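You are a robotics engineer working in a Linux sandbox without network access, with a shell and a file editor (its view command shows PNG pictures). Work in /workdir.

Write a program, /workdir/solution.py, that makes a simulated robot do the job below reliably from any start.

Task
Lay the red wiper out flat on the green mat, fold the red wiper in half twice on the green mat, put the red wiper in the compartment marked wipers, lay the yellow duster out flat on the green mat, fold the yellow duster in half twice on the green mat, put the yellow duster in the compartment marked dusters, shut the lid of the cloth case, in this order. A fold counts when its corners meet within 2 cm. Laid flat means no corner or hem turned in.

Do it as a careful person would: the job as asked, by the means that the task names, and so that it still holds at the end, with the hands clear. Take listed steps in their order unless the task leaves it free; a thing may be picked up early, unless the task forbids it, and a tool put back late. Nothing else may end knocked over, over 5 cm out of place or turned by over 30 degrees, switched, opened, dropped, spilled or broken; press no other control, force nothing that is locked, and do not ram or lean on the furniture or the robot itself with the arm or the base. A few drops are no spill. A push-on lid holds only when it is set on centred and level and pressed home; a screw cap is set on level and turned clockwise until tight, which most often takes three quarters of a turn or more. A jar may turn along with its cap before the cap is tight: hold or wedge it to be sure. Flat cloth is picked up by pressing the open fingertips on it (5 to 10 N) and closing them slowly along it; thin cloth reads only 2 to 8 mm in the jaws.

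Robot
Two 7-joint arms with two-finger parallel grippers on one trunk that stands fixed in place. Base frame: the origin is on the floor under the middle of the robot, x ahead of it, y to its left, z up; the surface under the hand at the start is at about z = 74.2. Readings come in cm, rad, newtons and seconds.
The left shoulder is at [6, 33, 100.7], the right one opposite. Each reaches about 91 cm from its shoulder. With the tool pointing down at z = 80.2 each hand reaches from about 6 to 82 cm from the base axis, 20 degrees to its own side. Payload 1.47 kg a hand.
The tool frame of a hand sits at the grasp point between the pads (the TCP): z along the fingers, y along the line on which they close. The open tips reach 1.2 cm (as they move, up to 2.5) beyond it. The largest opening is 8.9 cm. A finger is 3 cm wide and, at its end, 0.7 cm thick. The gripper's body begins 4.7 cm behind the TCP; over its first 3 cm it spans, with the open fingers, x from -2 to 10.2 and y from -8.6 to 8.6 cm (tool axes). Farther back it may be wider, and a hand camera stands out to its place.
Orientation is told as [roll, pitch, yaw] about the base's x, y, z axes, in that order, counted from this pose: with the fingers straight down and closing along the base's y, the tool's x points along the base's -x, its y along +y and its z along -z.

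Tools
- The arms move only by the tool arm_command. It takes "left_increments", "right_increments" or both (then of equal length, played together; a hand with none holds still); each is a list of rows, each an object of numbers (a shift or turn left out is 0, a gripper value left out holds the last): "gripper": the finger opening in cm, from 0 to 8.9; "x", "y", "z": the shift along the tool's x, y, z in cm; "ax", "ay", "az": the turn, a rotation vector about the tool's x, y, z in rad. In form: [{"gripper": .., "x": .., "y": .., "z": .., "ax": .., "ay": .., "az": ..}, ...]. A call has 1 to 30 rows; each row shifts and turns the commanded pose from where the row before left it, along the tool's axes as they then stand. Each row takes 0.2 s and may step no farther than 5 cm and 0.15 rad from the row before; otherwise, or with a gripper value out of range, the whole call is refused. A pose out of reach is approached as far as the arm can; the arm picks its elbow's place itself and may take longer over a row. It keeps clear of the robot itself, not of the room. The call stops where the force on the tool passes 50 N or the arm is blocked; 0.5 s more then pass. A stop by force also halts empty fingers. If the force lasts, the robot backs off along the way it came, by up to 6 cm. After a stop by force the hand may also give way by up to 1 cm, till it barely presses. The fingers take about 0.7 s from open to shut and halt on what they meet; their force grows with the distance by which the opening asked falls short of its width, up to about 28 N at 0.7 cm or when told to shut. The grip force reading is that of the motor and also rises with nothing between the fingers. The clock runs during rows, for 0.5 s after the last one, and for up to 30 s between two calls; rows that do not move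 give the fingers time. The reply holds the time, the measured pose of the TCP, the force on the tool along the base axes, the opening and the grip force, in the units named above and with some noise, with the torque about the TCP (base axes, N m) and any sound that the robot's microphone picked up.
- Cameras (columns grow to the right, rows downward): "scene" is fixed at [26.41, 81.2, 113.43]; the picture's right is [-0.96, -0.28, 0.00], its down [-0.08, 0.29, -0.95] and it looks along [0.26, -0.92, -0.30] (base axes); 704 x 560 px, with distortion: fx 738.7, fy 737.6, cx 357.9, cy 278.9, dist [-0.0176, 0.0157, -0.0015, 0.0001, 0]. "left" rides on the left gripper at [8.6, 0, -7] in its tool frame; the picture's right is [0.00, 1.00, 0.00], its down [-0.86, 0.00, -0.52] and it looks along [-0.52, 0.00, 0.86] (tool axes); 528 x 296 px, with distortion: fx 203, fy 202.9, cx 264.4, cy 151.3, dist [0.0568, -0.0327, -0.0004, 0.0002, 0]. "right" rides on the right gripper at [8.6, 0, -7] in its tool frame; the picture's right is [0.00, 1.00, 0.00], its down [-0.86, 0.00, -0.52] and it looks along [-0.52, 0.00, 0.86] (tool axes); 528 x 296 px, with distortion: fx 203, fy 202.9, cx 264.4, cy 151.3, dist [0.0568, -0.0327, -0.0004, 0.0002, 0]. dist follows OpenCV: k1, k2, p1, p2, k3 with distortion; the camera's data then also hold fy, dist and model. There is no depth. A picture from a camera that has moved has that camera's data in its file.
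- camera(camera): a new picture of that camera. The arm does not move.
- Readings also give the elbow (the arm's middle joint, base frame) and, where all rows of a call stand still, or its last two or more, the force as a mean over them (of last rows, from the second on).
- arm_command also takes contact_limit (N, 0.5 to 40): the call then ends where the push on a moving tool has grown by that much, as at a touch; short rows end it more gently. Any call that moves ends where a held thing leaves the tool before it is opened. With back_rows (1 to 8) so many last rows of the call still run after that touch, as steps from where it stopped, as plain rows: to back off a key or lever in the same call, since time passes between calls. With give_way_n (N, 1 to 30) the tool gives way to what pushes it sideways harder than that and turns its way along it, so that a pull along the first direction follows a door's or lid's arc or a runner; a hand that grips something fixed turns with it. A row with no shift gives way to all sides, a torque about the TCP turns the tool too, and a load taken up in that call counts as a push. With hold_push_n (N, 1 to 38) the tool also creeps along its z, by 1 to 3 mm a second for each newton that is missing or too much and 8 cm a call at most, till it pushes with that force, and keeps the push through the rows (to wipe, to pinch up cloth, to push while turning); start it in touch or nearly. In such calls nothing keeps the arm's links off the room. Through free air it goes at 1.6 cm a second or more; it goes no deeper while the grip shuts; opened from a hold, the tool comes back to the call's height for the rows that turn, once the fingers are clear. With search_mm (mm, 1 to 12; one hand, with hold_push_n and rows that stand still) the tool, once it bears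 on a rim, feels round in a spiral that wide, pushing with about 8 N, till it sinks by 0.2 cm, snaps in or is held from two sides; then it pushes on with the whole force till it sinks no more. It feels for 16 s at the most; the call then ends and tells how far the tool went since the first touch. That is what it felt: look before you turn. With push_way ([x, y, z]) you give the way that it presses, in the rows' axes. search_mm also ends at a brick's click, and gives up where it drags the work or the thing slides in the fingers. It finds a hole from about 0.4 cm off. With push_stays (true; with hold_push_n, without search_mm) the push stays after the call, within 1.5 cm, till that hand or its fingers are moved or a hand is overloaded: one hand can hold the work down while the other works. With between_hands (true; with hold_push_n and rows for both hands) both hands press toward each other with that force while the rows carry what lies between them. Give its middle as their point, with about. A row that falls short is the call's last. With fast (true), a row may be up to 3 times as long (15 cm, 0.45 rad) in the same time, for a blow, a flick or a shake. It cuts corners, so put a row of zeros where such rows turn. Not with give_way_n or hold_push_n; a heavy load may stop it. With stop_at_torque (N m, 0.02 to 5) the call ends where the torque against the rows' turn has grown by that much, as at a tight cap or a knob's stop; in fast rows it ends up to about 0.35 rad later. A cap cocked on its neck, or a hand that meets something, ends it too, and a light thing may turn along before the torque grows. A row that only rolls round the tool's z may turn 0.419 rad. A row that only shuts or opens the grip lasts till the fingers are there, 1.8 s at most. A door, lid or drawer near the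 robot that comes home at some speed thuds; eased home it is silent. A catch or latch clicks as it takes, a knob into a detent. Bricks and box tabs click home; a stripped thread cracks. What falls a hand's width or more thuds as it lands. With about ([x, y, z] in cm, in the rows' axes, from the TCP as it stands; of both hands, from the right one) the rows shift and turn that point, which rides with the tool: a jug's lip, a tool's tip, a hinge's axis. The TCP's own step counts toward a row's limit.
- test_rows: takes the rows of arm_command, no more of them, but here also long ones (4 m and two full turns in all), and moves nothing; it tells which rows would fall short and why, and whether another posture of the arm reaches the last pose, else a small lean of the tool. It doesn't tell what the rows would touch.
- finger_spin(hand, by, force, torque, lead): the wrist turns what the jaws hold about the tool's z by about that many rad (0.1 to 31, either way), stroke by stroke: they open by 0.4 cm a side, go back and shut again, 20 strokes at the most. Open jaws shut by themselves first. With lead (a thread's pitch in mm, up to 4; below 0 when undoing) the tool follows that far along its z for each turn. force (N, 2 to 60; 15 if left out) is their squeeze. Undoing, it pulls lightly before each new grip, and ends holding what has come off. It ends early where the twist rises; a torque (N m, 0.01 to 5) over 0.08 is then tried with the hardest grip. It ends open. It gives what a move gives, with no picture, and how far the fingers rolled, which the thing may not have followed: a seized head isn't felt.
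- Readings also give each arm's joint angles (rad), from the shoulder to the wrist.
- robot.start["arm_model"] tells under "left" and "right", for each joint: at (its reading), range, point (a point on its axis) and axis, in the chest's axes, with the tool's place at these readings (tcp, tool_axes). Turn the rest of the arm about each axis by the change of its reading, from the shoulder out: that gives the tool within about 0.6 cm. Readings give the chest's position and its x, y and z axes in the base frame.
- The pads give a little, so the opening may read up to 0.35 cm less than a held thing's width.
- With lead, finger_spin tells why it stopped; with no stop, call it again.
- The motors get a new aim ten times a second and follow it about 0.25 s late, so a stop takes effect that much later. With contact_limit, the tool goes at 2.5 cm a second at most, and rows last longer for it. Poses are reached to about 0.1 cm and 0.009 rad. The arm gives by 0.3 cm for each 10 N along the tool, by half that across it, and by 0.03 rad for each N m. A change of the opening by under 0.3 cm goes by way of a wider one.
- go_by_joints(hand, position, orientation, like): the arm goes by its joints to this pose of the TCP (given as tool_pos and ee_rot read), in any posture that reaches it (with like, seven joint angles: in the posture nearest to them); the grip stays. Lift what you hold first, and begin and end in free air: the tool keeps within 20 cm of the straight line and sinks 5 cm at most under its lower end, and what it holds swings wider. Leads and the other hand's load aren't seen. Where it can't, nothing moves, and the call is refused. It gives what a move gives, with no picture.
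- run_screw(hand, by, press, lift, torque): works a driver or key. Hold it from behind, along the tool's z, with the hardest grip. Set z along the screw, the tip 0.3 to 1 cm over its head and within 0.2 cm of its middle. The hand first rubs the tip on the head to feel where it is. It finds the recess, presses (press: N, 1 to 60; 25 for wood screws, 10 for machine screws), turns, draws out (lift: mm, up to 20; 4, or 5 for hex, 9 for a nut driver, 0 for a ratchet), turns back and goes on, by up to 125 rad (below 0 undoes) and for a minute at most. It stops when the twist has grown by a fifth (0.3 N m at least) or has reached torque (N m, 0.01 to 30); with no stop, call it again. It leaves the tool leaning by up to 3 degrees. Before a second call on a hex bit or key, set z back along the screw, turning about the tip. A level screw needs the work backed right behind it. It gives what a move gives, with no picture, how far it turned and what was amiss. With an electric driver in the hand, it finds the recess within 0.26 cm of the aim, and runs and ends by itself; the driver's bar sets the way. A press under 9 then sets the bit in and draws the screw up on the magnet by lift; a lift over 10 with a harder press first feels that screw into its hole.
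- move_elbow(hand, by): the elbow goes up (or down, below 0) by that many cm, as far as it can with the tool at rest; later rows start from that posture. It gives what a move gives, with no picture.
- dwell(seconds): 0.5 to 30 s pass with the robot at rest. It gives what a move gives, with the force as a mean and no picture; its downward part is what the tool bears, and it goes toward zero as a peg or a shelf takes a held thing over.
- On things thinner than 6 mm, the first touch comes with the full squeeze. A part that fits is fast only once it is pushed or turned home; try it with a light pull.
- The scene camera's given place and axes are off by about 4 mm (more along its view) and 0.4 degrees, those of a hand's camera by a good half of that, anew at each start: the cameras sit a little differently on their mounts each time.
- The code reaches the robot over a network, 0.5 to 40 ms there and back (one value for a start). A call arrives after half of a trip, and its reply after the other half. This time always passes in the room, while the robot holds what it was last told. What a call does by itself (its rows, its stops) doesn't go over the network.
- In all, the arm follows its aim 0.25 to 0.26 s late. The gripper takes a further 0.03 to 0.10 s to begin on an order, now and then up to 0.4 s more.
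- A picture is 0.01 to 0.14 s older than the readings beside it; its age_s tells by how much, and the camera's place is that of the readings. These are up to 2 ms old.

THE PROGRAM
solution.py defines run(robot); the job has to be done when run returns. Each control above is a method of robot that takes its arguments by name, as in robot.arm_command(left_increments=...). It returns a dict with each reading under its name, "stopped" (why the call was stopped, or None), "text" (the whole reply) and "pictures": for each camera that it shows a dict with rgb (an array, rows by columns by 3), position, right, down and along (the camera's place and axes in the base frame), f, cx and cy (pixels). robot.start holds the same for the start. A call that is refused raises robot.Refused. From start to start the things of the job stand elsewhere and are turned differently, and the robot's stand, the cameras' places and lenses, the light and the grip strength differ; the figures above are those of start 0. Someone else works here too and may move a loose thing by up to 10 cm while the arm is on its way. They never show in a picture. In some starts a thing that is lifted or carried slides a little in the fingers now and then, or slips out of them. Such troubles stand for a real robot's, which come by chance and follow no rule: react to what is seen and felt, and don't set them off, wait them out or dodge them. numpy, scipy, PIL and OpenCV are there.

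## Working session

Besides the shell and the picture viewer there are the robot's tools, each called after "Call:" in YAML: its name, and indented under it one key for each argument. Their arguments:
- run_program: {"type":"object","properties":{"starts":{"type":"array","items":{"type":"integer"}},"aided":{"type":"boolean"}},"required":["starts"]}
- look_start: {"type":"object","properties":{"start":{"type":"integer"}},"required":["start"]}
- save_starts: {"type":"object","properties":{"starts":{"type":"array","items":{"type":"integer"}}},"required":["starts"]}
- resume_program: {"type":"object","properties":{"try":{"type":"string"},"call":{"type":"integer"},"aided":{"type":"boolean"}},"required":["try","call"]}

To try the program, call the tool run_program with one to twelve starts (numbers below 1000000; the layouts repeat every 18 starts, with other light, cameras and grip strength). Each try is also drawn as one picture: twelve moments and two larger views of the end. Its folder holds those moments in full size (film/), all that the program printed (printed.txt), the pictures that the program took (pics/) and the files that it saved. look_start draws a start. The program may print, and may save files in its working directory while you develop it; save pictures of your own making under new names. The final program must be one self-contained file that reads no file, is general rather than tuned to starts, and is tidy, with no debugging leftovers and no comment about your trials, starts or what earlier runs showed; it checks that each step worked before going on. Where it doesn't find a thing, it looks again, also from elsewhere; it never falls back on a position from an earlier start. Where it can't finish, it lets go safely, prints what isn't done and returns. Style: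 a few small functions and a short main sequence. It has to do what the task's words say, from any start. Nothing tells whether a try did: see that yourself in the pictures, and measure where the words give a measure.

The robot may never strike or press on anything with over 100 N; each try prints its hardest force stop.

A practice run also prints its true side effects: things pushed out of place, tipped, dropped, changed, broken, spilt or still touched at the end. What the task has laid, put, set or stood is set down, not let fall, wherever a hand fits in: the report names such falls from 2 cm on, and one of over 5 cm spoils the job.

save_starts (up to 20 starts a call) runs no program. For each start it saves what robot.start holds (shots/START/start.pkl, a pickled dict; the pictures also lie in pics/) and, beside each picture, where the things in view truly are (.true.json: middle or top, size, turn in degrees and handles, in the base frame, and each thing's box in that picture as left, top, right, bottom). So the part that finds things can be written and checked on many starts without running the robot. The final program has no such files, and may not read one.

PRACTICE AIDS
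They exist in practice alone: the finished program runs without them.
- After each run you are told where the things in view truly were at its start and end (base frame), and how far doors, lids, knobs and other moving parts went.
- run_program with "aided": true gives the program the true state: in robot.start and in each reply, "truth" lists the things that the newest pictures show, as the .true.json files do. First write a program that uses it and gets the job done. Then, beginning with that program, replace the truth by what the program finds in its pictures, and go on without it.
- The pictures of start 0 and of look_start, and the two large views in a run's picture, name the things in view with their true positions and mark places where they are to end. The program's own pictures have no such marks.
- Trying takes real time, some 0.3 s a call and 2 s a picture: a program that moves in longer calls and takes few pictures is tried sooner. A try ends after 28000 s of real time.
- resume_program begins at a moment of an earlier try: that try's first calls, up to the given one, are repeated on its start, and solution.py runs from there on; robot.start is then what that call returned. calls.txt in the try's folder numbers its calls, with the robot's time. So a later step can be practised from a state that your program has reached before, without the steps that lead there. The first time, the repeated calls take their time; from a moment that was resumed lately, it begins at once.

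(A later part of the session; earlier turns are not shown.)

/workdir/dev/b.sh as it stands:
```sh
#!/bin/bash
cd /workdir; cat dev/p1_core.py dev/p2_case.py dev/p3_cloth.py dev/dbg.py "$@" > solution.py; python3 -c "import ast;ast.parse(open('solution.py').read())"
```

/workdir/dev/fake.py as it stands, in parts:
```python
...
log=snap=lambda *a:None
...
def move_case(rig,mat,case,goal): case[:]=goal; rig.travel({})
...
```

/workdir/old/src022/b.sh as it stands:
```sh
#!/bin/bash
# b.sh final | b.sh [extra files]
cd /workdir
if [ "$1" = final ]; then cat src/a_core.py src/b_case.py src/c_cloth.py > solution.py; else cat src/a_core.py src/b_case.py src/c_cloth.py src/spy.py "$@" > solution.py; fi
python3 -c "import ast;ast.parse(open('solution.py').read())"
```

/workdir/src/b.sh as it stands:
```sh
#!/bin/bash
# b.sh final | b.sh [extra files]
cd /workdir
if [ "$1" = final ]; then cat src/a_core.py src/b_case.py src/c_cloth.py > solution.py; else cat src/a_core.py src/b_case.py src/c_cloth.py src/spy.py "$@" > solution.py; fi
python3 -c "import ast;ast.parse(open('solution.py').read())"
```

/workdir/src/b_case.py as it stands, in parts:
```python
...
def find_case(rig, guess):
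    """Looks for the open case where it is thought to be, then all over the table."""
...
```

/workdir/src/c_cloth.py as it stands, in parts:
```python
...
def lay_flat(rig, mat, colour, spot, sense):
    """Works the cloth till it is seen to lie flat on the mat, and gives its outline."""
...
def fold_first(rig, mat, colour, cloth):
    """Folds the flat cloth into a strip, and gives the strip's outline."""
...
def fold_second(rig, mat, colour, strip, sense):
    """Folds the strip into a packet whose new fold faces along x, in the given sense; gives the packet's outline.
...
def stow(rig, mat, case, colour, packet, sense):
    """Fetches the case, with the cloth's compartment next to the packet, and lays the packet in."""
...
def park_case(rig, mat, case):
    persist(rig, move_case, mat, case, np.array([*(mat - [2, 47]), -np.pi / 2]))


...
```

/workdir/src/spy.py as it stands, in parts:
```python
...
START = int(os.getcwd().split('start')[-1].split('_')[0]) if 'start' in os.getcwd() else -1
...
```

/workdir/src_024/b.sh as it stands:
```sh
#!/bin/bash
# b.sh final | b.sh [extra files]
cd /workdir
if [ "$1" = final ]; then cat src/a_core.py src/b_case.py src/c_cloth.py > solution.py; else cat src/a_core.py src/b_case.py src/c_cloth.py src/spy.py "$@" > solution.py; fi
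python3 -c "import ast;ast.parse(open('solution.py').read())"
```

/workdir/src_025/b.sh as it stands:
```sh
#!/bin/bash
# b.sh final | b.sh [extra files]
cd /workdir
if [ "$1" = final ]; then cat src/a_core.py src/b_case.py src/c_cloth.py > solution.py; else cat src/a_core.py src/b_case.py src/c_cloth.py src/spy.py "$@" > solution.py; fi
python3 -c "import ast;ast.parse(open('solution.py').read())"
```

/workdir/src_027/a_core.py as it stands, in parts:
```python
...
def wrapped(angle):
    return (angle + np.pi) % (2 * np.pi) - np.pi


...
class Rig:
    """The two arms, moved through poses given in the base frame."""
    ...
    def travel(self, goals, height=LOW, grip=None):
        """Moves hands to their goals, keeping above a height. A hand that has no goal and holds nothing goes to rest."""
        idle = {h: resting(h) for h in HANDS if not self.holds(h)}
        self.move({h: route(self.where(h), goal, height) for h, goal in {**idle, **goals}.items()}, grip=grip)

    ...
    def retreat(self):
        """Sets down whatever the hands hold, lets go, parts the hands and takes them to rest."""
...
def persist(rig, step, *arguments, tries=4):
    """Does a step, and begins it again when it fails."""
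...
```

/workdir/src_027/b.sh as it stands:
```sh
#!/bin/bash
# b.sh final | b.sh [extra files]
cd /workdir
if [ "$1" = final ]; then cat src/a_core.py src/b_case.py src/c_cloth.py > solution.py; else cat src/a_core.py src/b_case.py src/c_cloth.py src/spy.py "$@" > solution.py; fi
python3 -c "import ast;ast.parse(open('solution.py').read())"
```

```bash
cd /workdir; sed -n 230,604p src/c_cloth.py
```

```text
        self.angle = wrapped(bearing(gap) - np.pi / 2)

    def paths(self, stages, angle, span=None):
        """The hands' poses for stages (centre, height of the fingertips), at an angle or at a list of angles."""
        paths = {h: [] for h in HANDS}
        for (centre, height), angle in zip(stages, np.broadcast_to(angle, len(stages))):
            turn = np.array([way(angle - self.angle), leftward(way(angle - self.angle))])
            for hand, p in self.poses.items():
                xy = centre + (p[:2] - self.centre) @ turn * (span or self.span) / self.span
                paths[hand].append(pose(xy, TABLE + TIP + height, p[3] + angle - self.angle, p[4:] @ turn))
        return paths

    def carry(self, stages, angle, speed, span=None, **options):
        self.rig.move(self.paths(stages, angle, span), speed, grip=0, **options)
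        check_hold(self.rig, HANDS)

    def bring(self, goal, angle, heights, speed):
        """Lifts the cloth to the first height, and turns it on its way to a goal, which it reaches at the second."""
        shares = np.array([0, 0.33, 0.67, 1])
        self.carry([(self.centre + (goal - self.centre) * s, np.interp(s, [0, 0.5], heights)) for s in shares],
                   self.angle + (angle - self.angle) * shares, speed)

    def lay(self, goal, angle, sense, track, speed=9.0):
        """Lays the hanging halves down, trailing, along a track of (distance past the goal, height), and lets the fold tip over."""
        ahead = sense * way(angle)
        self.carry([(goal + past * ahead, height) for past, height in track], angle, speed)
        self.rig.grip(HANDS, 1.8)
        past, height = track[-1]
        self.rig.move(self.paths([(goal + (past + 2.2) * ahead, height + up) for up in (2.2, 10)], angle), 8)


# ---------------------------------------------------------------- laying out

def work_spot(mat, slack):
    """The place nearest to both arms among those within a slack of the mat's middle."""
    return np.clip([50.0, -2.0], mat - slack, mat + slack)


def fetch(rig, mat, cloth, z):
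    """Lifts the cloth by its middle from where it lies, at a height, and sets it down on the mat."""
    hand = "left" if cloth.middle[1] > 0 else "right"
    grasp = Grasp(aim(hand, cloth.seat(cloth.middle, Y, PINCH), z, np.pi), 0)
    hover(rig, {hand: grasp.pose}, PINCH, 7, CLEAR)
    rig.move({hand: [grasp.pose]}, contact_limit=6)
    stroke(rig, {hand: grasp}, PINCH, 0, PRESS)
    rig.grip([hand], 0)
    goal = pose(work_spot(mat + [0, 10], 5), TABLE + 4.5, grasp.pose[3])
    rig.move({hand: [shifted(grasp.pose, z=32), shifted(goal, z=30), shifted(goal, 8 * Y)]}, 15)
    rig.grip([hand], PINCH)


def open_up(rig, mat, colour, cloth, last_hold):
    """Draws the heap out over the mat by a tip, and takes a second hold at the widest point of its side."""
    corners = sorted(cloth.corners(), key=lambda c: 6 * abs(c.angle - np.pi / 2) - np.linalg.norm(c.point - last_hold))
    grasps = [g for c in corners for g in grasps_at("left", cloth.seat(c.point + 4.6 * c.inward, c.inward, 4.8), c.inward)
              if g.pose[0] + max(9, -12 * np.cos(g.pose[3])) < mat[0] + 33]
    if not grasps:
        fetch(rig, mat, cloth, PINCH_Z)
        raise Trouble("the cloth was out of the left hand's reach")
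    first, direction = grasps[0], way(0.7)
    end = np.array([64.5, np.clip(mat[1] + 15, 9, 14)])
    last_hold[:] = first.pose[:2]
    pick(rig, {"left": first}, 4.8)
    last_hold[:] = end
    heading = bearing(direction) + np.pi / 2
    track = [pose(end - 38 * s * direction, TABLE + TIP + 1.5 + 38.5 * s, heading) for s in (1, 0.75, 0.5, 0.25, 0)]
    rig.move({"left": [shifted(rig.where("left"), z=22)] + track}, 20, grip=0)
    check_hold(rig, ["left"])
    kite = Outline(rig.look_down(end - 20 * direction + [4, -10], 46), colour, TABLE + 0.3)
    options = []
    for corner in kite.corners(widest=2.8) if kite.found else []:
        apart, inward = np.linalg.norm(corner.point - end), kite.inward(corner.point, end)
        cost, pair = best_pair([Grasp(rig.where("left"), first.side)], grasps_at("right", kite.seat(corner.point, inward, PINCH), inward))
        if apart > 19 and pair:
            cost += abs(apart - 25) / 4 + 2 * abs(corner.angle - np.pi / 2) - abs(cross(direction, corner.point - end)) / 3
            options.append((cost, pair))
    if not options:
        raise Trouble("the cloth offers no second hold")
    pair = cheapest(options)[1]
    pick(rig, {"right": pair["right"]})
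    return pair


def trailing_side(cloth, ahead, holds):
    """Grasps at the ends of the stretch of outline that looks most like a whole side and was laid down first."""
    corners, options = cloth.corners(), []
    rear = min([c.point @ ahead for c in corners], default=0)
    for a, b in product(corners, corners):
        apart, behind = np.linalg.norm(a.point - b.point), a.point @ ahead - rear
        if 18 < apart < 1.2 * SIDE and behind <= min(b.point @ ahead - rear, 6):
            inward = cloth.inward(a.point, b.point)
            spots = [cloth.seat(c.point, inward, PINCH) for c in (a, b)]
            cost, pair = cheapest([best_pair(grasps_at("left", p, inward), grasps_at("right", q, inward)) for p, q in (spots, spots[::-1])])
            cost += (abs(apart - SIDE) + behind) / 4 + cloth.straying(a.point, b.point) / 2
            cost += 1.5 * abs(a.angle - np.pi / 2) + abs(b.angle - np.pi / 2) + any(np.linalg.norm(b.point - p) < 8 for p in holds)
            options.append((cost, pair))
    return cheapest(options)[1]


def lay_out(rig, mat, grasps, sense):
    """Lifts the cloth by both hands, pulls it taut and lays it down, drawing it along x; tells where the hands let go."""
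    pair = Pair(rig)
    y = work_spot(mat, 4.5)[1]
    end = np.array([np.clip(mat[0] + sense * 18.5, 31, farthest(y, SIDE - 3) - 3), y])
    start = end - 31 * sense * X
    pair.bring(start, 0.0, (14, 34), 20)
    pair.carry([(start, 34)], 0.0, 2.5, max(pair.span, SIDE + 3), contact_limit=2.5)
    track = [(start + past * sense * X, height) for past, height in ((2, 27), (12, 18), (22, 9), (31, 0.7))]
    pair.carry(track, 0.0, 20, Pair(rig).span - 0.6)
    holds = [rig.where(h)[:2] for h in HANDS]
    stroke(rig, grasps, 0.2, 6.0, 4.0)
    rig.rise(HANDS, 8)
    return holds


def drag(rig, cloth, direction, distance):
    """Presses on the cloth just inside one side and slides it that way, which draws out pleats and unrolls the opposite hem."""
    left, right = cloth.ends(direction)[0]
    along, opening = unit(left - right), 6.5
    if direction[0]:
        offsets = {"left": 9.3 * direction[0], "right": -9.3 * direction[0]}
    else:
        worst = np.average(np.linspace(12.5, -12.5, 10), weights=np.maximum(cloth.shortages(direction), 0.3) ** 2)
        offsets, opening = {"left" if direction[1] > 0 else "right": np.clip(worst, -7, 7)}, 8.4
    poses, inward = {}, leftward(along)
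    for hand, offset in offsets.items():
        spot = (left + right) / 2 + offset * along - 2 * inward
        depth = max((cloth.seat(spot + finger * along, inward, 0) - spot) @ inward for finger in (opening / 2, -opening / 2))
        for grasp in grasps_at(hand, spot + (depth + 0.3) * inward, along)[:1]:
            poses[hand] = shifted(grasp.pose, z=tips(opening) - TIP)
    if len(poses) == len(offsets):
        hover(rig, poses, opening, 5)
        slide(rig, poses, -distance * inward, PRESS)
        rig.rise(poses, 6, 10, grip=opening + 0.5)


def drag_wanted(cloth, mat, direction):
    """How far to drag the cloth in a direction to make it whole and bring it on the mat, as far as there is room."""
    bounds = np.clip(mat + [[-23, -29], [23, 22]], [26, -99], [farthest(cloth.middle[1], 18.6) + 2, 99])
    room = (bounds @ direction).max() - (cloth.edge @ direction).max()
    short, off_mat = cloth.shortages(direction).max(), ((mat - cloth.edge) @ direction).max() - MAT_HALF
    return min(room, 10, max((2 * short + 1.5) * (short >= FLAT), (off_mat + 2.5) * (off_mat > 0)))


def iron(rig, cloth, corner):
    """Pins the cloth near a corner with one finger and strokes the tip out with the other."""
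    inward = unit(cloth.middle - corner)
    hands = HANDS if corner[1] > cloth.middle[1] else HANDS[::-1]
    for hand, grasp in [(h, g) for h in hands for g in grasps_at(h, corner + 4.2 * inward, inward)][:1]:
        hover(rig, {hand: grasp.pose}, 0.8, 5)
        descend(rig, {hand: grasp.pose})
        stroke(rig, {hand: grasp}, 0.8, 5.4, 5.0)
        rig.rise([hand], 6, 10)


def smooth_out(rig, mat, colour, spot, sense):
    """Drags a cloth that has just been laid down by each side that needs it, and irons its corners; gives its outline."""
    cloth = find_cloth(rig, colour, spot, 44)
    sound = min(Y, -Y, key=lambda side: cloth.straying(*cloth.ends(side)[0]))
    for turn, direction in enumerate([-sense * X, sound, sense * X, -sound] * 2):
        if cloth.area < 690 or cloth.flaw() > np.interp(turn, [0, 4], [8, 2.5]):
            break
        distance = drag_wanted(cloth, mat, direction)
        if distance > 2:
            drag(rig, cloth, direction, distance)
            cloth = find_cloth(rig, colour, cloth.middle + distance * direction, 44)
    if cloth.flaw() < 2 * FLAT and cloth.blunt_corners():
        for corner in cloth.blunt_corners():
            iron(rig, cloth, corner)
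        cloth = find_cloth(rig, colour, cloth.middle, 44)
    return cloth


def lay_flat(rig, mat, colour, spot, sense):
    """Works the cloth till it is seen to lie flat on the mat, and gives its outline."""
    cloth = find_cloth(rig, colour, spot, 52, CLEAR)
    ahead, holds, last_hold = way(strip_place(mat)[1]), [], cloth.middle + [20 * sense, 20]
    for attempt in range(36):
        if cloth.lies_flat(mat):
            return cloth
        try:
            spread = cloth.area > (700 if attempt % 6 == 5 else 380 if attempt else 310) and cloth.overhang(mat) < 12
            grasps, sense = trailing_side(cloth, ahead, holds) if spread else None, 1
            if grasps:
                pick(rig, grasps)
                left, right = (g.pose[:2] for g in grasps.values())
                sense = -1 if cross(left - right, cloth.middle - right) < 0 else 1
            else:
                grasps = open_up(rig, mat, colour, cloth, last_hold)
            holds, ahead = lay_out(rig, mat, grasps, sense), sense * X
            cloth = smooth_out(rig, mat, colour, np.mean(holds, 0) - 12 * ahead, sense)
        except Trouble as trouble:
            print(f"laying out the {colour} cloth: {trouble}; going on")
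            rig.retreat()
            cloth = find_cloth(rig, colour, work_spot(mat, 3.5), 52, CLEAR)
    raise Trouble(f"the {colour} cloth does not come to lie flat")


# ---------------------------------------------------------------- folding and stowing

FOLD_TRACK = [(-11, 14), (-8.5, 12.2), (-2.5, 7.2), (3.5, 2.7), (5.2, 1.6)]
STOW_TRACK = [(-6.5, 16), (-8.0, 14.8), (-8.0, 13.6), (-5.5, 12.3), (-0.5, 7.6), (3.7, 3.3), (5.0, 2.1)]


def strip_place(mat):
    """Where the strip is laid and the way its fold faces, so that both arms have room for the second fold."""
    spot = work_spot(mat, np.array([3.0, 5.0]))
    return spot, np.clip(bearing(outward("right", spot)) + 0.55, 0.96, 1.31)


def fold_down(rig, goal, angle, sense):
    pair = Pair(rig)
    pair.bring(goal - sense * 11 * way(angle), angle, (16.5, 16.5), 10)
    pair.lay(goal, angle, sense, FOLD_TRACK)


def fold_first(rig, mat, colour, cloth):
    """Folds the flat cloth into a strip, and gives the strip's outline."""
    middles = cloth.threads(X).mean(1)
    heading = bearing(middles[0] - middles[1])
    pick(rig, {h: Grasp(aim(h, middle, PINCH_Z, heading), 0) for h, middle in zip(HANDS, middles)})
    spot, angle = strip_place(mat)
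    fold_down(rig, spot, angle, 1)
    strip = find_cloth(rig, colour, spot, 38)
    if np.abs(strip.lengths(way(angle)) - SIDE / 2).max() > 0.8 or np.abs(strip.lengths(leftward(way(angle))) - 30).max() > 1.2:
        raise Trouble("the corners of the first fold do not meet")
    return strip


def bare_hem(rig, colour, hem, inward):
    """Slides the strip's upper layer back till a fingertip fits on the lower hem; gives the pose on that hem and the width bared."""
    hover(rig, {"right": shifted(hem, 3.5 * inward)}, PINCH)
    for turn in range(5):
        edge, bared = find_hems(rig.look("right"), colour, hem[:2], inward)
        log("HEMS", edge, bared)
        if 1.55 < bared < 2.6:
            return shifted(hem, edge * inward), bared
        slide(rig, {"right": shifted(hem, (edge + bared + 2.0) * inward)}, (2 - bared + 0.6 * np.sign(2 - bared)) * inward, 5.0, VARIANT["seed"] * (turn == 0))
        rig.rise(["right"], 2, 8)
        rig.move({"right": [shifted(hem, 3.5 * inward, 3.5)]}, 8, grip=PINCH)
    raise Trouble("the strip's lower hem cannot be bared")


def fold_second(rig, mat, colour, strip, sense):
    """Folds the strip into a packet whose new fold faces along x, in the given sense; gives the packet's outline.

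    On the mat a pinch takes the top layer alone. So the open edge is pinched up by its bared lower hem,
    the upper layer is slid home over the ridge that this leaves, and the ridge is then taken with both layers.
    """
    hem, fold = strip.threads(leftward(way(strip_place(mat)[1]))).mean(1)
    inward = unit(fold - hem)
    lead = 0.45 * sense * leftward(inward)
    hem, bared = bare_hem(rig, colour, aim("right", hem + lead - 2.0 * inward, PINCH_Z + 0.1, bearing(inward)), inward)
    lean, upper = VARIANT["lean"], shifted(hem, (bared + 0.9) * inward, 0.1)
    lower = hem + pose((0.3 * bared + 1.5 - 2.3 * lean) * inward, 1.2 * lean, 0, lean * inward) if lean else shifted(hem, (bared - 1.9) * inward)
    poses = {"left": aim("left", fold + lead + 1.9 * inward, PINCH_Z + 0.1, bearing(-inward)), "right": lower}
    hover(rig, poses, PINCH)
    descend(rig, poses)
    stroke(rig, {h: Grasp(p, 0) for h, p in poses.items()}, PINCH, 0, PRESS)
    rig.grip(HANDS, 0)
    log("LOWER", bared, rig.opening("right"))
    snap(rig, "right", "p")
    check_hold(rig, HANDS)
    opening = 1.3 if lean else 2.4
    rig.move({"right": [shifted(lower, z=0.2)]}, 5)
    rig.grip(["right"], opening)
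    rig.move({"right": [shifted(upper, z=0.4)] if lean else [shifted(p, z=4.1) for p in (lower, upper)]}, 5)
    snap(rig, "right", "a")
    slide(rig, {"right": upper}, hem[:2] - upper[:2], 5.0)
    snap(rig, "right", "b")
    stroke(rig, {"right": Grasp(hem, 0)}, opening, 0, 5.0)
    rig.grip(["right"], 0)
    rig.move({h: [shifted(rig.where(h), z=TABLE + 5.2 - rig.where(h)[2])] for h in HANDS}, 5, grip=0)
    log("JAWS", [rig.opening(h) for h in HANDS])
    snap(rig, "right", "d"); snap(rig, "left", "m")
    check_hold(rig, HANDS)
    spot = np.clip([47.5, 10.0], mat - 11.5, mat + 11.5)
    fold_down(rig, spot, 0.0, sense)
    return find_packet(rig, colour, spot, LOW, TABLE + 0.6)


def take_packet(rig, packet, sense, height):
    """Scoops the packet's fold up against a pressing finger, at both of its ends, and lifts it till it hangs."""
    left, right = packet.threads(sense * X)[::sense, 0]
    across, tilt, opening = unit(left - right), 0.2, 3.8
    ahead = -sense * leftward(across)
    grasps = {h: Grasp(aim(h, (left + right) / 2 - (1.05 - 2 * tilt) * ahead + side * 6.4 * across, PINCH_Z + 0.5, bearing(-side * across),
                           -tilt * ahead - side * 0.07 * across), sense * side) for h, side in zip(HANDS, (1, -1))}
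    hover(rig, {h: g.pose for h, g in grasps.items()}, opening, 4, height)
    descend(rig, {h: g.pose for h, g in grasps.items()})
    stroke(rig, grasps, opening, 0, PRESS, tilt)
    rig.grip(grasps, 0)
    rig.move({h: [rig.where(h) + pose(-2.5 * (tilt - 0.1) * ahead, 2.5, 0, (tilt - 0.1) * ahead)] for h in HANDS}, 5, grip=0)
    log("TAKE", [rig.opening(h) for h in HANDS])
    check_hold(rig, HANDS)
    pair = Pair(rig)
    pair.carry([(pair.centre - back * ahead, height) for back, height in ((2, 8), (6, 14), (8, 17))], pair.angle, 10)


def find_packet(rig, colour, spot, height, z):
    """The twice folded cloth's outline, if its layers cover one another."""
    packet = find_cloth(rig, colour, spot, 26 if height == LOW else 34, height, z)
    if np.abs(np.array([packet.lengths(X), packet.lengths(Y)]) - SIDE / 2).max() > 1.8:
        raise Trouble("the packet's corners do not meet")
    return packet


def stow(rig, mat, case, colour, packet, sense):
    """Fetches the case, with the cloth's compartment next to the packet, and lays the packet in."""
    goal = np.array([max(mat[0] - 13.5, 45), packet.edge[:, 1].min() - 22.5, np.pi * (sense > 0)])
    persist(rig, move_case, mat, case, goal)
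    packet = find_packet(rig, colour, packet.middle, CLEAR, TABLE + 0.6)
    take_packet(rig, packet, sense, CLEAR)
    pair, angle = Pair(rig), wrapped(2 * case[2]) / 2
    spot = on_case(case, [0, -sense * CASE_HALF[1] / 2, 0])[:2]
    pair.carry([(pair.centre, 20)], pair.angle, 10)
    pair.carry([(spot - sense * 5 * way(angle), 20)], angle, 8)
    pair.lay(spot, angle, sense, STOW_TRACK, 7)
    packet = find_packet(rig, colour, spot, CLEAR, TABLE + 1.0)
    case[:] = find_case(rig, case)
    if np.abs(in_case(case, packet.edge) + [0, sense * CASE_HALF[1] / 2]).max() > CASE_HALF[0]:
        raise Trouble("the packet does not lie within its compartment")


# ---------------------------------------------------------------- the job

def park_case(rig, mat, case):
    persist(rig, move_case, mat, case, np.array([*(mat - [2, 47]), -np.pi / 2]))


def free_cloth(rig, mat, case, colour):
    """Takes the cloth off the case if it lies in or on it; gives its place."""
    for _ in range(4):
        cloth = find_cloth(rig, colour, work_spot(mat, 8), 52, CLEAR)
        if (np.abs(in_case(case, cloth.edge)) > CASE_HALF - 1).any(1).all():
            return cloth.middle
        fetch(rig, mat, cloth, PINCH_Z + 0.5)
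    raise Trouble(f"the {colour} cloth does not come off the case")


def put_away(rig, mat, case, colour, sense):
    """Lays a cloth out, folds it twice and stows it; begins anew if a step goes wrong."""
    spot = mat + [0.0, 38.0]
    for _ in range(6):
        park_case(rig, mat, case)
        cloth = lay_flat(rig, mat, colour, spot, sense)
        try:
            strip = fold_first(rig, mat, colour, cloth)
            packet = fold_second(rig, mat, colour, strip, sense)
            return stow(rig, mat, case, colour, packet, sense)
        except Trouble as trouble:
            print(f"the {colour} cloth: {trouble}; laying it out anew")
            rig.retreat()
            spot = persist(rig, free_cloth, mat, case, colour)
    raise Trouble(f"the {colour} cloth keeps losing its shape")


def run(robot):
    rig = Rig(robot)
    undone = ["fold and stow the red wiper", "fold and stow the yellow duster", "put the case back and shut its lid"]
    try:
        rig.retreat()
        mat, home = persist(rig, survey)
        case = home.copy()
        park_case(rig, mat, case)
        persist(rig, calibrate, mat)
        for colour, sense in (("red", 1), ("yellow", -1)):
            put_away(rig, mat, case, colour, sense)
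            undone.pop(0)
        persist(rig, move_case, mat, case, home[:3] - [*(1.5 * outward("right", home)), 0])
        persist(rig, shut_lid, mat, case)
        print("Done: both cloths are folded and in the shut case.")
    except (Trouble, robot.Refused) as trouble:
        print(f"Giving up, as {trouble}. Not done: {'; '.join(undone)}.")
    rig.retreat()
```

```bash
cd /workdir; cat src/spy.py dev/fake.py
```

```text
# ================================================================ development hooks
import os, glob, builtins, traceback
START = int(os.getcwd().split('start')[-1].split('_')[0]) if 'start' in os.getcwd() else -1
STRIP_DIR = [1.05]
def snap(rig, hand, name):
    log('SNAP', name); rig.look(hand)
def _r(x):
    if isinstance(x, (np.ndarray, float, np.floating)): return np.round(np.asarray(x, float), 2).tolist()
    if isinstance(x, (tuple, list)): return [_r(y) for y in x]
    if isinstance(x, Outline):
        d = way(STRIP_DIR[0]) if 330 < x.area < 520 else X
        fr = x.ends(d); skew = np.linalg.norm(fr[0,0]-fr[1,1]) - np.linalg.norm(fr[0,1]-fr[1,0])
        return f'area={x.area:.0f} whole={x.whole} mid={_r(x.middle)} short={x.shortages(X).max():.1f}/{x.shortages(Y).max():.1f} size={_r(np.r_[x.lengths(d), x.lengths(leftward(d))])} blunt={len(x.blunt_corners())} flaw={x.flaw():.2f} skew={skew:.2f}'
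    if isinstance(x, dict): return {k: _r(v) for k, v in x.items()}
    return x
def log(*a):
    with open('log.txt', 'a') as f: builtins.print(*[_r(x) for x in a], file=f)
def print(*a):
    log('PRINT', *a)
    if a[0].startswith(('Done', 'Giving')): builtins.print(a[0][:150])
class Spy:
    def __init__(self, robot):
        self.r = robot; self.start = robot.start; self.Refused = robot.Refused; self.n = 0; self.t0 = time.time(); self.truth = {}
    def __getattr__(self, name):
        def call(**kw):
            try: r = getattr(self.r, name)(**kw)
            except self.Refused as e:
                log('REFUSED', name, str(e)[:200]); raise
            self.n += 1
            for t in r.get('truth') or []: self.truth[t['name']] = t
            if name == 'camera':
                log(f'#{self.n} pic', max(glob.glob('pics/*.png'), key=lambda f: int(f[5:].split('_')[0])), *([] if kw['camera'] == 'scene' else [Rig.where(RIG, kw['camera']), RIG.opening(kw['camera'])]))
            elif 'time_s' in r:
                hs = [h for h in HANDS if h + '_increments' in kw or kw.get('hand') == h] or HANDS
                log(f"#{self.n} t={r['time_s']} real={time.time()-self.t0:.0f}", '' if name == 'arm_command' else name, *[f"{h[0]}:{r[h+'_tool_pos']} f={r[h+'_ft_force']} w={r[h+'_gripper_width']} q={np.round(r[h+'_joint angles'],1).tolist()} ez={r[h+'_elbow'][2]:.0f}".replace(', ', ',') for h in hs], str(r['stopped'] or '')[:110], *[l for l in r['text'].split('\n') if 'sound' in l or 'short' in l or 'heard' in l])
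            return r
        return call
def _wrap(name, enter):
    f = globals()[name]
    def g(*a, **k):
        if enter: log('>>', name + (f"{'+-'[int(a[2].sum() < 0)]}{'xy'[int(a[2][1] != 0)]}{a[3]:.0f}" if name == 'drag' else ''))
        out = f(*a, **k)
        if not enter: log('==', name, out, *([(t['centre'], t['yaw']) for t in [RIG.robot.truth.get('cloth case')] if t] if name == 'fit_case' else []))
        if name == 'calibrate': STRIP_DIR[0] = strip_place(a[1])[1]
        if name == 'calibrate': log('MOUNT', json.dumps(RIG.mounts['right'].tolist()), a[1], RIG.robot.truth.get('green mat', {}).get('top'))
        return out
    g.__name__ = name; globals()[name] = g
import json
for _n in 'find_cloth fit_case find_mat is_shut'.split(): _wrap(_n, False)
for _n in 'calibrate carry_case open_up lay_out drag iron fetch lay_flat fold_first fold_second fold_down take_packet stow swing_lid shut_lid put_away'.split(): _wrap(_n, True)
def closeup(rig, colour, packet, z):
    sense = 1 if colour == 'red' else -1
    fr = packet.frame(); tip = fr[np.argmax(fr @ [-sense, -1])]
    log('CLOSE', tip, z)
    rig.look_down(tip + [2 * sense, 2], 19, LOW if z < TABLE + 0.8 else CLEAR, np.pi if sense < 0 else 2 * np.pi)
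    rig.rise(['right'], 22)
_find_cloth = find_cloth
def find_cloth(rig, colour, spot, distance, height=LOW, z=TABLE + 0.3):
    out = _find_cloth(rig, colour, spot, distance, height, z)
    if (distance == 26 or z > TABLE + 0.8) and out.area < 330 and np.linalg.norm(out.middle - spot) < 4:
        with suppress(Trouble): closeup(rig, colour, out, z)
    return out
_init = Rig.__init__
def _rig_init(self, robot):
    global RIG
    RIG = self; _init(self, Spy(robot))
Rig.__init__ = _rig_init
_run = run
def run(robot):
    try: (experiment if 'experiment' in globals() else _run)(robot)
    except Exception:
        log('CRASH', traceback.format_exc()); builtins.print(traceback.format_exc()[-300:])
# kinematic stand-in: runs the fold/stow steps with ideal outlines, prints extreme stretch/twist and the least gap between the hands
import sys
src=''.join(open(f'/workdir/src/{f}.py').read() for f in ('a_core','b_case','c_cloth')); exec(src)
VARIANT={}
class Fake:
    class Refused(Exception): pass
    def __init__(s):
        s.p={h:resting(h) for h in HANDS}; s.w={h:8.9 for h in HANDS}; s.start=s.state(); s.reset()
    def reset(s): s.ext=[99,0,0,99]
    def state(s):
        d={'stopped':None}
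        for h,p in s.p.items():
            d[h+'_tool_pos']=p[:3].tolist(); d[h+'_ee_rot']=Rotation.from_matrix(axes(p)@TOOL_DOWN).as_euler('xyz').tolist()
            d[h+'_joint angles']=[0,0,0,1.5,0,1,(p[3]-bearing(outward(h,p))-np.pi)*(1 if h=='left' else -1)]; d[h+'_gripper_width']=max(s.w[h],.3); d[h+'_ft_force']=[0,0,-5]
        return d
    def body(s,h):
        p=s.p[h]; F=axes(p); B=[([0,0,1],1.7),([0,0,-6],3),([10,0,-8],2),([-3.5,0,-11],2),([0,0,-13],3.8),([0,0,-19],4),([0,0,-25],4.5)]
        pts=[(p[:3]+F@np.array(b),r) for b,r in B]; w=pts[-1][0]; u=unit(SHOULDER[h]-w)
        return pts+[(w+u*k+[0,0,max(k-7,0)*.5],4.5) for k in (7,13,19)]
    def arm_command(s,**kw):
        n=max(len(kw.get(h+'_increments',[])) for h in HANDS); assert n<=30
        for i in range(n):
            for h in HANDS:
                if h+'_increments' not in kw: continue
                r=kw[h+'_increments'][i]; p=s.p[h]; F=axes(p); v=[r.get(k,0) for k in 'xyz']; a=[r.get(k,0) for k in ('ax','ay','az')]
                assert np.linalg.norm(v)<=5 and np.linalg.norm(a)<=.15,(v,a)
                s.p[h]=q=pose_of(p[:3]+F@v,F@Rotation.from_rotvec(a).as_matrix(),p[3]); s.w[h]=r.get('gripper',s.w[h])
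                s.ext[:3]=min(s.ext[0],stretch(h,q)),max(s.ext[1],stretch(h,q)),max(s.ext[2],abs(twist(h,q)))
            s.ext[3]=min(s.ext[3],min(np.linalg.norm(a-b)-r-q for a,r in s.body('left') for b,q in s.body('right')))
        return s.state()
def box(c,a,b,th=0):
    o=Outline.__new__(Outline); t=np.linspace(0,1,120,endpoint=False)[:,None]; C=np.array([[-a,-b],[a,-b],[a,b],[-a,b]])/2@np.array([way(th),leftward(way(th))])+c
    o.edge=np.vstack([p+(q-p)*t for p,q in zip(C,np.roll(C,-1,0))]); o.middle=np.array(c,float); o.area=a*b; o.found=o.whole=True; return o
def find_cloth(rig,colour,spot,distance,height=LOW,z=0):
    rig.look_down(spot,distance,height)
    return box(spot,14.75,29.6,strip_place(mat)[1]) if distance==38 else box(spot,14.9,14.9)
Rig.look=lambda s,h:None
log=snap=lambda *a:None
HEMS=[0]
def find_hems(*a):
    HEMS[0]+=1; return 0.0,(0.0 if HEMS[0]%2 else 1.9)
Rig.holds=lambda s,h:s.robot.w[h]<1
def move_case(rig,mat,case,goal): case[:]=goal; rig.travel({})
if __name__=='__main__':
  for m in [(58.8,-14),(43.8,11),(43.8,-14),(48.8,-4),(53.8,1)]:
    for k in (0,1):
        VARIANT.update(when=('first','after')[k],cover=1.4,rock=1,tilt=.3); sense=1-2*k
        mat=np.array(m,float); f=Fake(); rig=Rig(f); out=[]
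        strip=fold_first(rig,mat,'red',box(work_spot(mat,4.5),29.6,29.6)); out.append(np.round(f.ext,1)); f.reset()
        pk=fold_second(rig,mat,'red',strip,sense); out.append(np.round(f.ext,1)); f.reset()
        stow(rig,mat,np.zeros(3),'red',pk,sense); out.append(np.round(f.ext,1)); f.reset(); rig.retreat()
        print(m,k,*out)
```

```bash
cd /workdir; cat > dev/x7.py <<'EOF'

VARIANT = {}
class Late(Exception): pass
_lay_out = lay_out
def lay_out(rig, *a):
    if time.time() - rig.robot.t0 > 3100: raise Late()
    return _lay_out(rig, *a)
KINDS = [("S", 1.6, 0), ("Y2", 0, 0.2), ("B", 0, 0), ("Y3", 0, 0.32)]
def experiment(robot):
    rig = Rig(robot)
    rig.retreat()
    mat, home = persist(rig, survey)
    case = home.copy()
    colour, sense = (("red", 1), ("yellow", -1))[(START + 1) % 2]
    park_case(rig, mat, case)
    persist(rig, calibrate, mat)
    i = ORDER.index(START)
    spot, k = mat + [0.0, 38.0], i
    with suppress(Late):
        while time.time() - rig.robot.t0 < 3000:
            try:
                cloth = lay_flat(rig, mat, colour, spot, sense)
                spot = mat
                VARIANT.update(zip(("name", "seed", "lean"), KINDS[k % len(KINDS)])); log('VARIANT', VARIANT)
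                strip = fold_first(rig, mat, colour, cloth)
                k += 1
                packet = fold_second(rig, mat, colour, strip, sense)
                if time.time() - rig.robot.t0 > 2750:
                    if time.time() - rig.robot.t0 < 3150: stow(rig, mat, case, colour, packet, sense)
                    return
            except Trouble as e:
                log('FAILED', e); rig.retreat()
                if abs(wrapped(case[2] + np.pi / 2)) > 0.3: return
ORDER = [0, 1, 2, 3, 4, 7, 8, 9, 10, 13, 14, 15]
EOF
python3 - <<'EOF'
import re
s=open('/workdir/dev/fake.py').read()
s=s.replace("VARIANT.update(when=('first','after')[k],cover=1.4,rock=1,tilt=.3); sense=1-2*k","VARIANT.update(seed=(1.6,0)[k],lean=(0,.32)[k]); sense=1-2*k")
s=s.replace("def move_case(rig,mat,case,goal): case[:]=goal; rig.travel({})","def move_case(rig,mat,case,goal): case[:3]=goal; rig.travel({})\ndef find_case(rig,case): return case")
s=s.replace("np.zeros(3),'red'","np.array([0,0,0,1.9]),'red'")
open('/workdir/dev/fake.py','w').write(s)
EOF
python3 dev/fake.py; cat dev/ev.py; cat dev/cy.py
```

```text
(58.8, -14) 0 [41.9 62.3  2.1  7.5] [34.  59.6  2.9  0.9] [27.3 62.1  2.8  3.3]
(58.8, -14) 1 [41.9 62.3  2.1  7.5] [33.9 60.   2.9  0.9] [22.5 59.7  2.8  3.3]
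(43.8, 11) 0 [27.3 62.3  2.4  7.3] [30.5 55.5  2.9  0.9] [32.4 62.4  2.6  3.3]
(43.8, 11) 1 [27.3 62.3  2.4  7.3] [30.3 58.5  2.9  0.9] [25.5 53.5  2.7  3.3]
(43.8, -14) 0 [36.  59.5  2.1  6.9] [33.4 59.6  2.9  0.9] [27.1 61.9  2.8  3.3]
(43.8, -14) 1 [36.  59.5  2.1  6.9] [29.2 54.8  2.9  0.9] [22.2 59.5  2.8  3.3]
(48.8, -4) 0 [34.8 62.1  2.3  7.5] [31.5 56.2  2.9  0.9] [31.2 62.1  2.7  3.3]
(48.8, -4) 1 [34.8 62.1  2.3  7.5] [31.4 57.2  2.9  0.9] [24.5 52.8  2.7  3.3]
(53.8, 1) 0 [35.5 62.   2.3  7.5] [30.5 55.5  2.9  0.9] [32.4 62.4  2.6  3.3]
(53.8, 1) 1 [35.5 62.   2.3  7.5] [30.3 58.5  2.9  0.9] [25.5 53.5  2.7  3.3]
# ev.py RUN : one line per fold cycle
import re,sys,glob
for d in sorted(glob.glob(f'/workdir/runs/{sys.argv[1]}_start*'),key=lambda d:int(d.split('start')[1])):
    L=open(d+'/log.txt').read().split('\n'); out=None; n=t=0; var=''; sk=''
    for l in L:
        m=re.match(r'#(\d+) t=([\d.]+)',l)
        if m: n,t=m.group(1),float(m.group(2))
        if l.startswith('VARIANT'): var=''.join(v for k,v in re.findall(r"'(\w+)': '?([\w.]+)",l) if k!='tilt').replace('after','A').replace('with','W')
        if l.startswith('>> fold_first'): out=[d.split('start')[1],f'#{n} t{t:.0f}',var,'sk'+sk]
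        m=re.match(r'== find_cloth area=(\d+).*mid=(\[.*?\]).*size=\[(.*?)\].*skew=(\S+)',l)
        if m: sk=m.group(4)
        if out is None: continue
        if l.startswith('>> fold_second'): out.append('|2')
        if l.startswith('>> stow'): out.append('|S')
        if l.startswith(('LOWER','JAWS','TAKE','TILT')): out.append(l[0]+l.split(' ',1)[1].replace(', ','/').replace(' ',':').strip('[]'))
        if m: out.append(f"[{' '.join(f'{float(x):.1f}' for x in m.group(3).split(','))}]")
        if l.startswith(('FAILED','PRINT the','CRASH')): out.append(l[:45]); print(*out); out=None
        elif l.startswith(('>> put_away','>> shut_lid','>> lay_flat')): print(*out); out=None
    if out: print(*out)
# cy.py RUN what [filter...] : pictures per fold cycle. what: P (packet top views), C (close-ups of the tips), or snap letters
import sys,glob; A=sys.argv[1:]
exec(open('/workdir/dev/cl.py').read().split("if __name__")[0])
def cycles(run):
    S=[]
    for d in sorted(glob.glob(f'/workdir/runs/{run}_*'),key=lambda d:int(d.split('start')[1])):
        cur=None; st=d.split('start')[1]; prev=''; var=''; n=0; close=None; mount=np.zeros(6)
        for l in open(d+'/log.txt'):
            m=re.match(r'#(\d+) ',l)
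            if m: n=m.group(1)
            m=re.match(r'#(\d+) pic (\S+)',l)
            if m:
                pic=f'{d}/{m.group(2)}'
                if cur and prev.startswith('SNAP'): cur['snap'].setdefault(prev.split()[1],[]).append(pic)
                if cur and close is not None: cur['C'].append((pic,)+close); close=None
                if cur and 'fs' in cur and not cur['snap'] and not cur['P']: cur['H'].append(pic)
            if l.startswith('VARIANT'): var=''.join(v for k,v in re.findall(r"'(\w+)': '?([\w.]+)",l) if k!='tilt').replace('after','A').replace('with','W')
            if l.startswith('>> fold_first'): cur=dict(v=var,st=st,n=n,id=f'{st}#{n}',snap={},P=[],C=[],H=[],strip=None); S.append(cur)
            elif l.startswith(('>> lay_flat','FAILED','PRINT the')): cur=None
            elif cur is None: pass
            elif l.startswith('>> fold_second'): cur['fs']=1
            elif l.startswith('CLOSE'): close=(eval(re.search(r'\[.*\]',l).group(0)),float(l.split()[-1]))
            elif l.startswith('== find_cloth'):
                e=(pic,eval(re.search(r'mid=(\[.*?\])',l).group(1)),' '.join(f'{x:.1f}' for x in eval(re.search(r'size=(\[.*\])',l).group(1))))
                if 'fs' in cur: cur['P'].append(e)
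                else: cur['strip']=e
            prev=l
    return S
if __name__=='__main__':
    S=[s for s in cycles(A[0]) if len(A)<3 or any(f==s['id'] or f==s['st'] or (not f[0].isdigit() and s['v'].startswith(f)) for f in A[2:])]; T=[]; w=A[1]
    if w[0]=='P':
        for s in S: T+=[top(p,c,TABLE+.6,9.5,14,f"{s['id']} {s['v']} {z}",1.6) for i,(p,c,z) in enumerate(s['P']) if str(i) in w or w=='P']
        grid(T,6,'/workdir/dev/m.png')
    elif w[0]=='C':
        for s in S: T+=[top(p,c,z,4,30,f"{s['id']} {s['v']} {i}",2.0) for i,(p,c,z) in enumerate(s['C']) if str(i) in w or w=='C']
        grid(T,6,'/workdir/dev/m.png')
    else:
        for s in S:
            for k in w:
                p=(s['H'][-1:] if k=='H' else s['snap'].get(k,[]))[:1]
                im=np.uint8(load(p[0])['rgb'])[130:296,134:394].copy() if p else np.zeros((166,260,3),np.uint8)
                im=cv2.resize(im,None,fx=1.25,fy=1.25); cv2.putText(im,f"{s['id']} {s['v']} {k}",(5,15),0,.5,(255,255,255)); T.append(im)
        grid(T,len(w)*max(1,5//len(w)),'/workdir/dev/m.png')
```

```bash
cd /workdir; src/b.sh dev/x7.py
```

```text
(no output)
```

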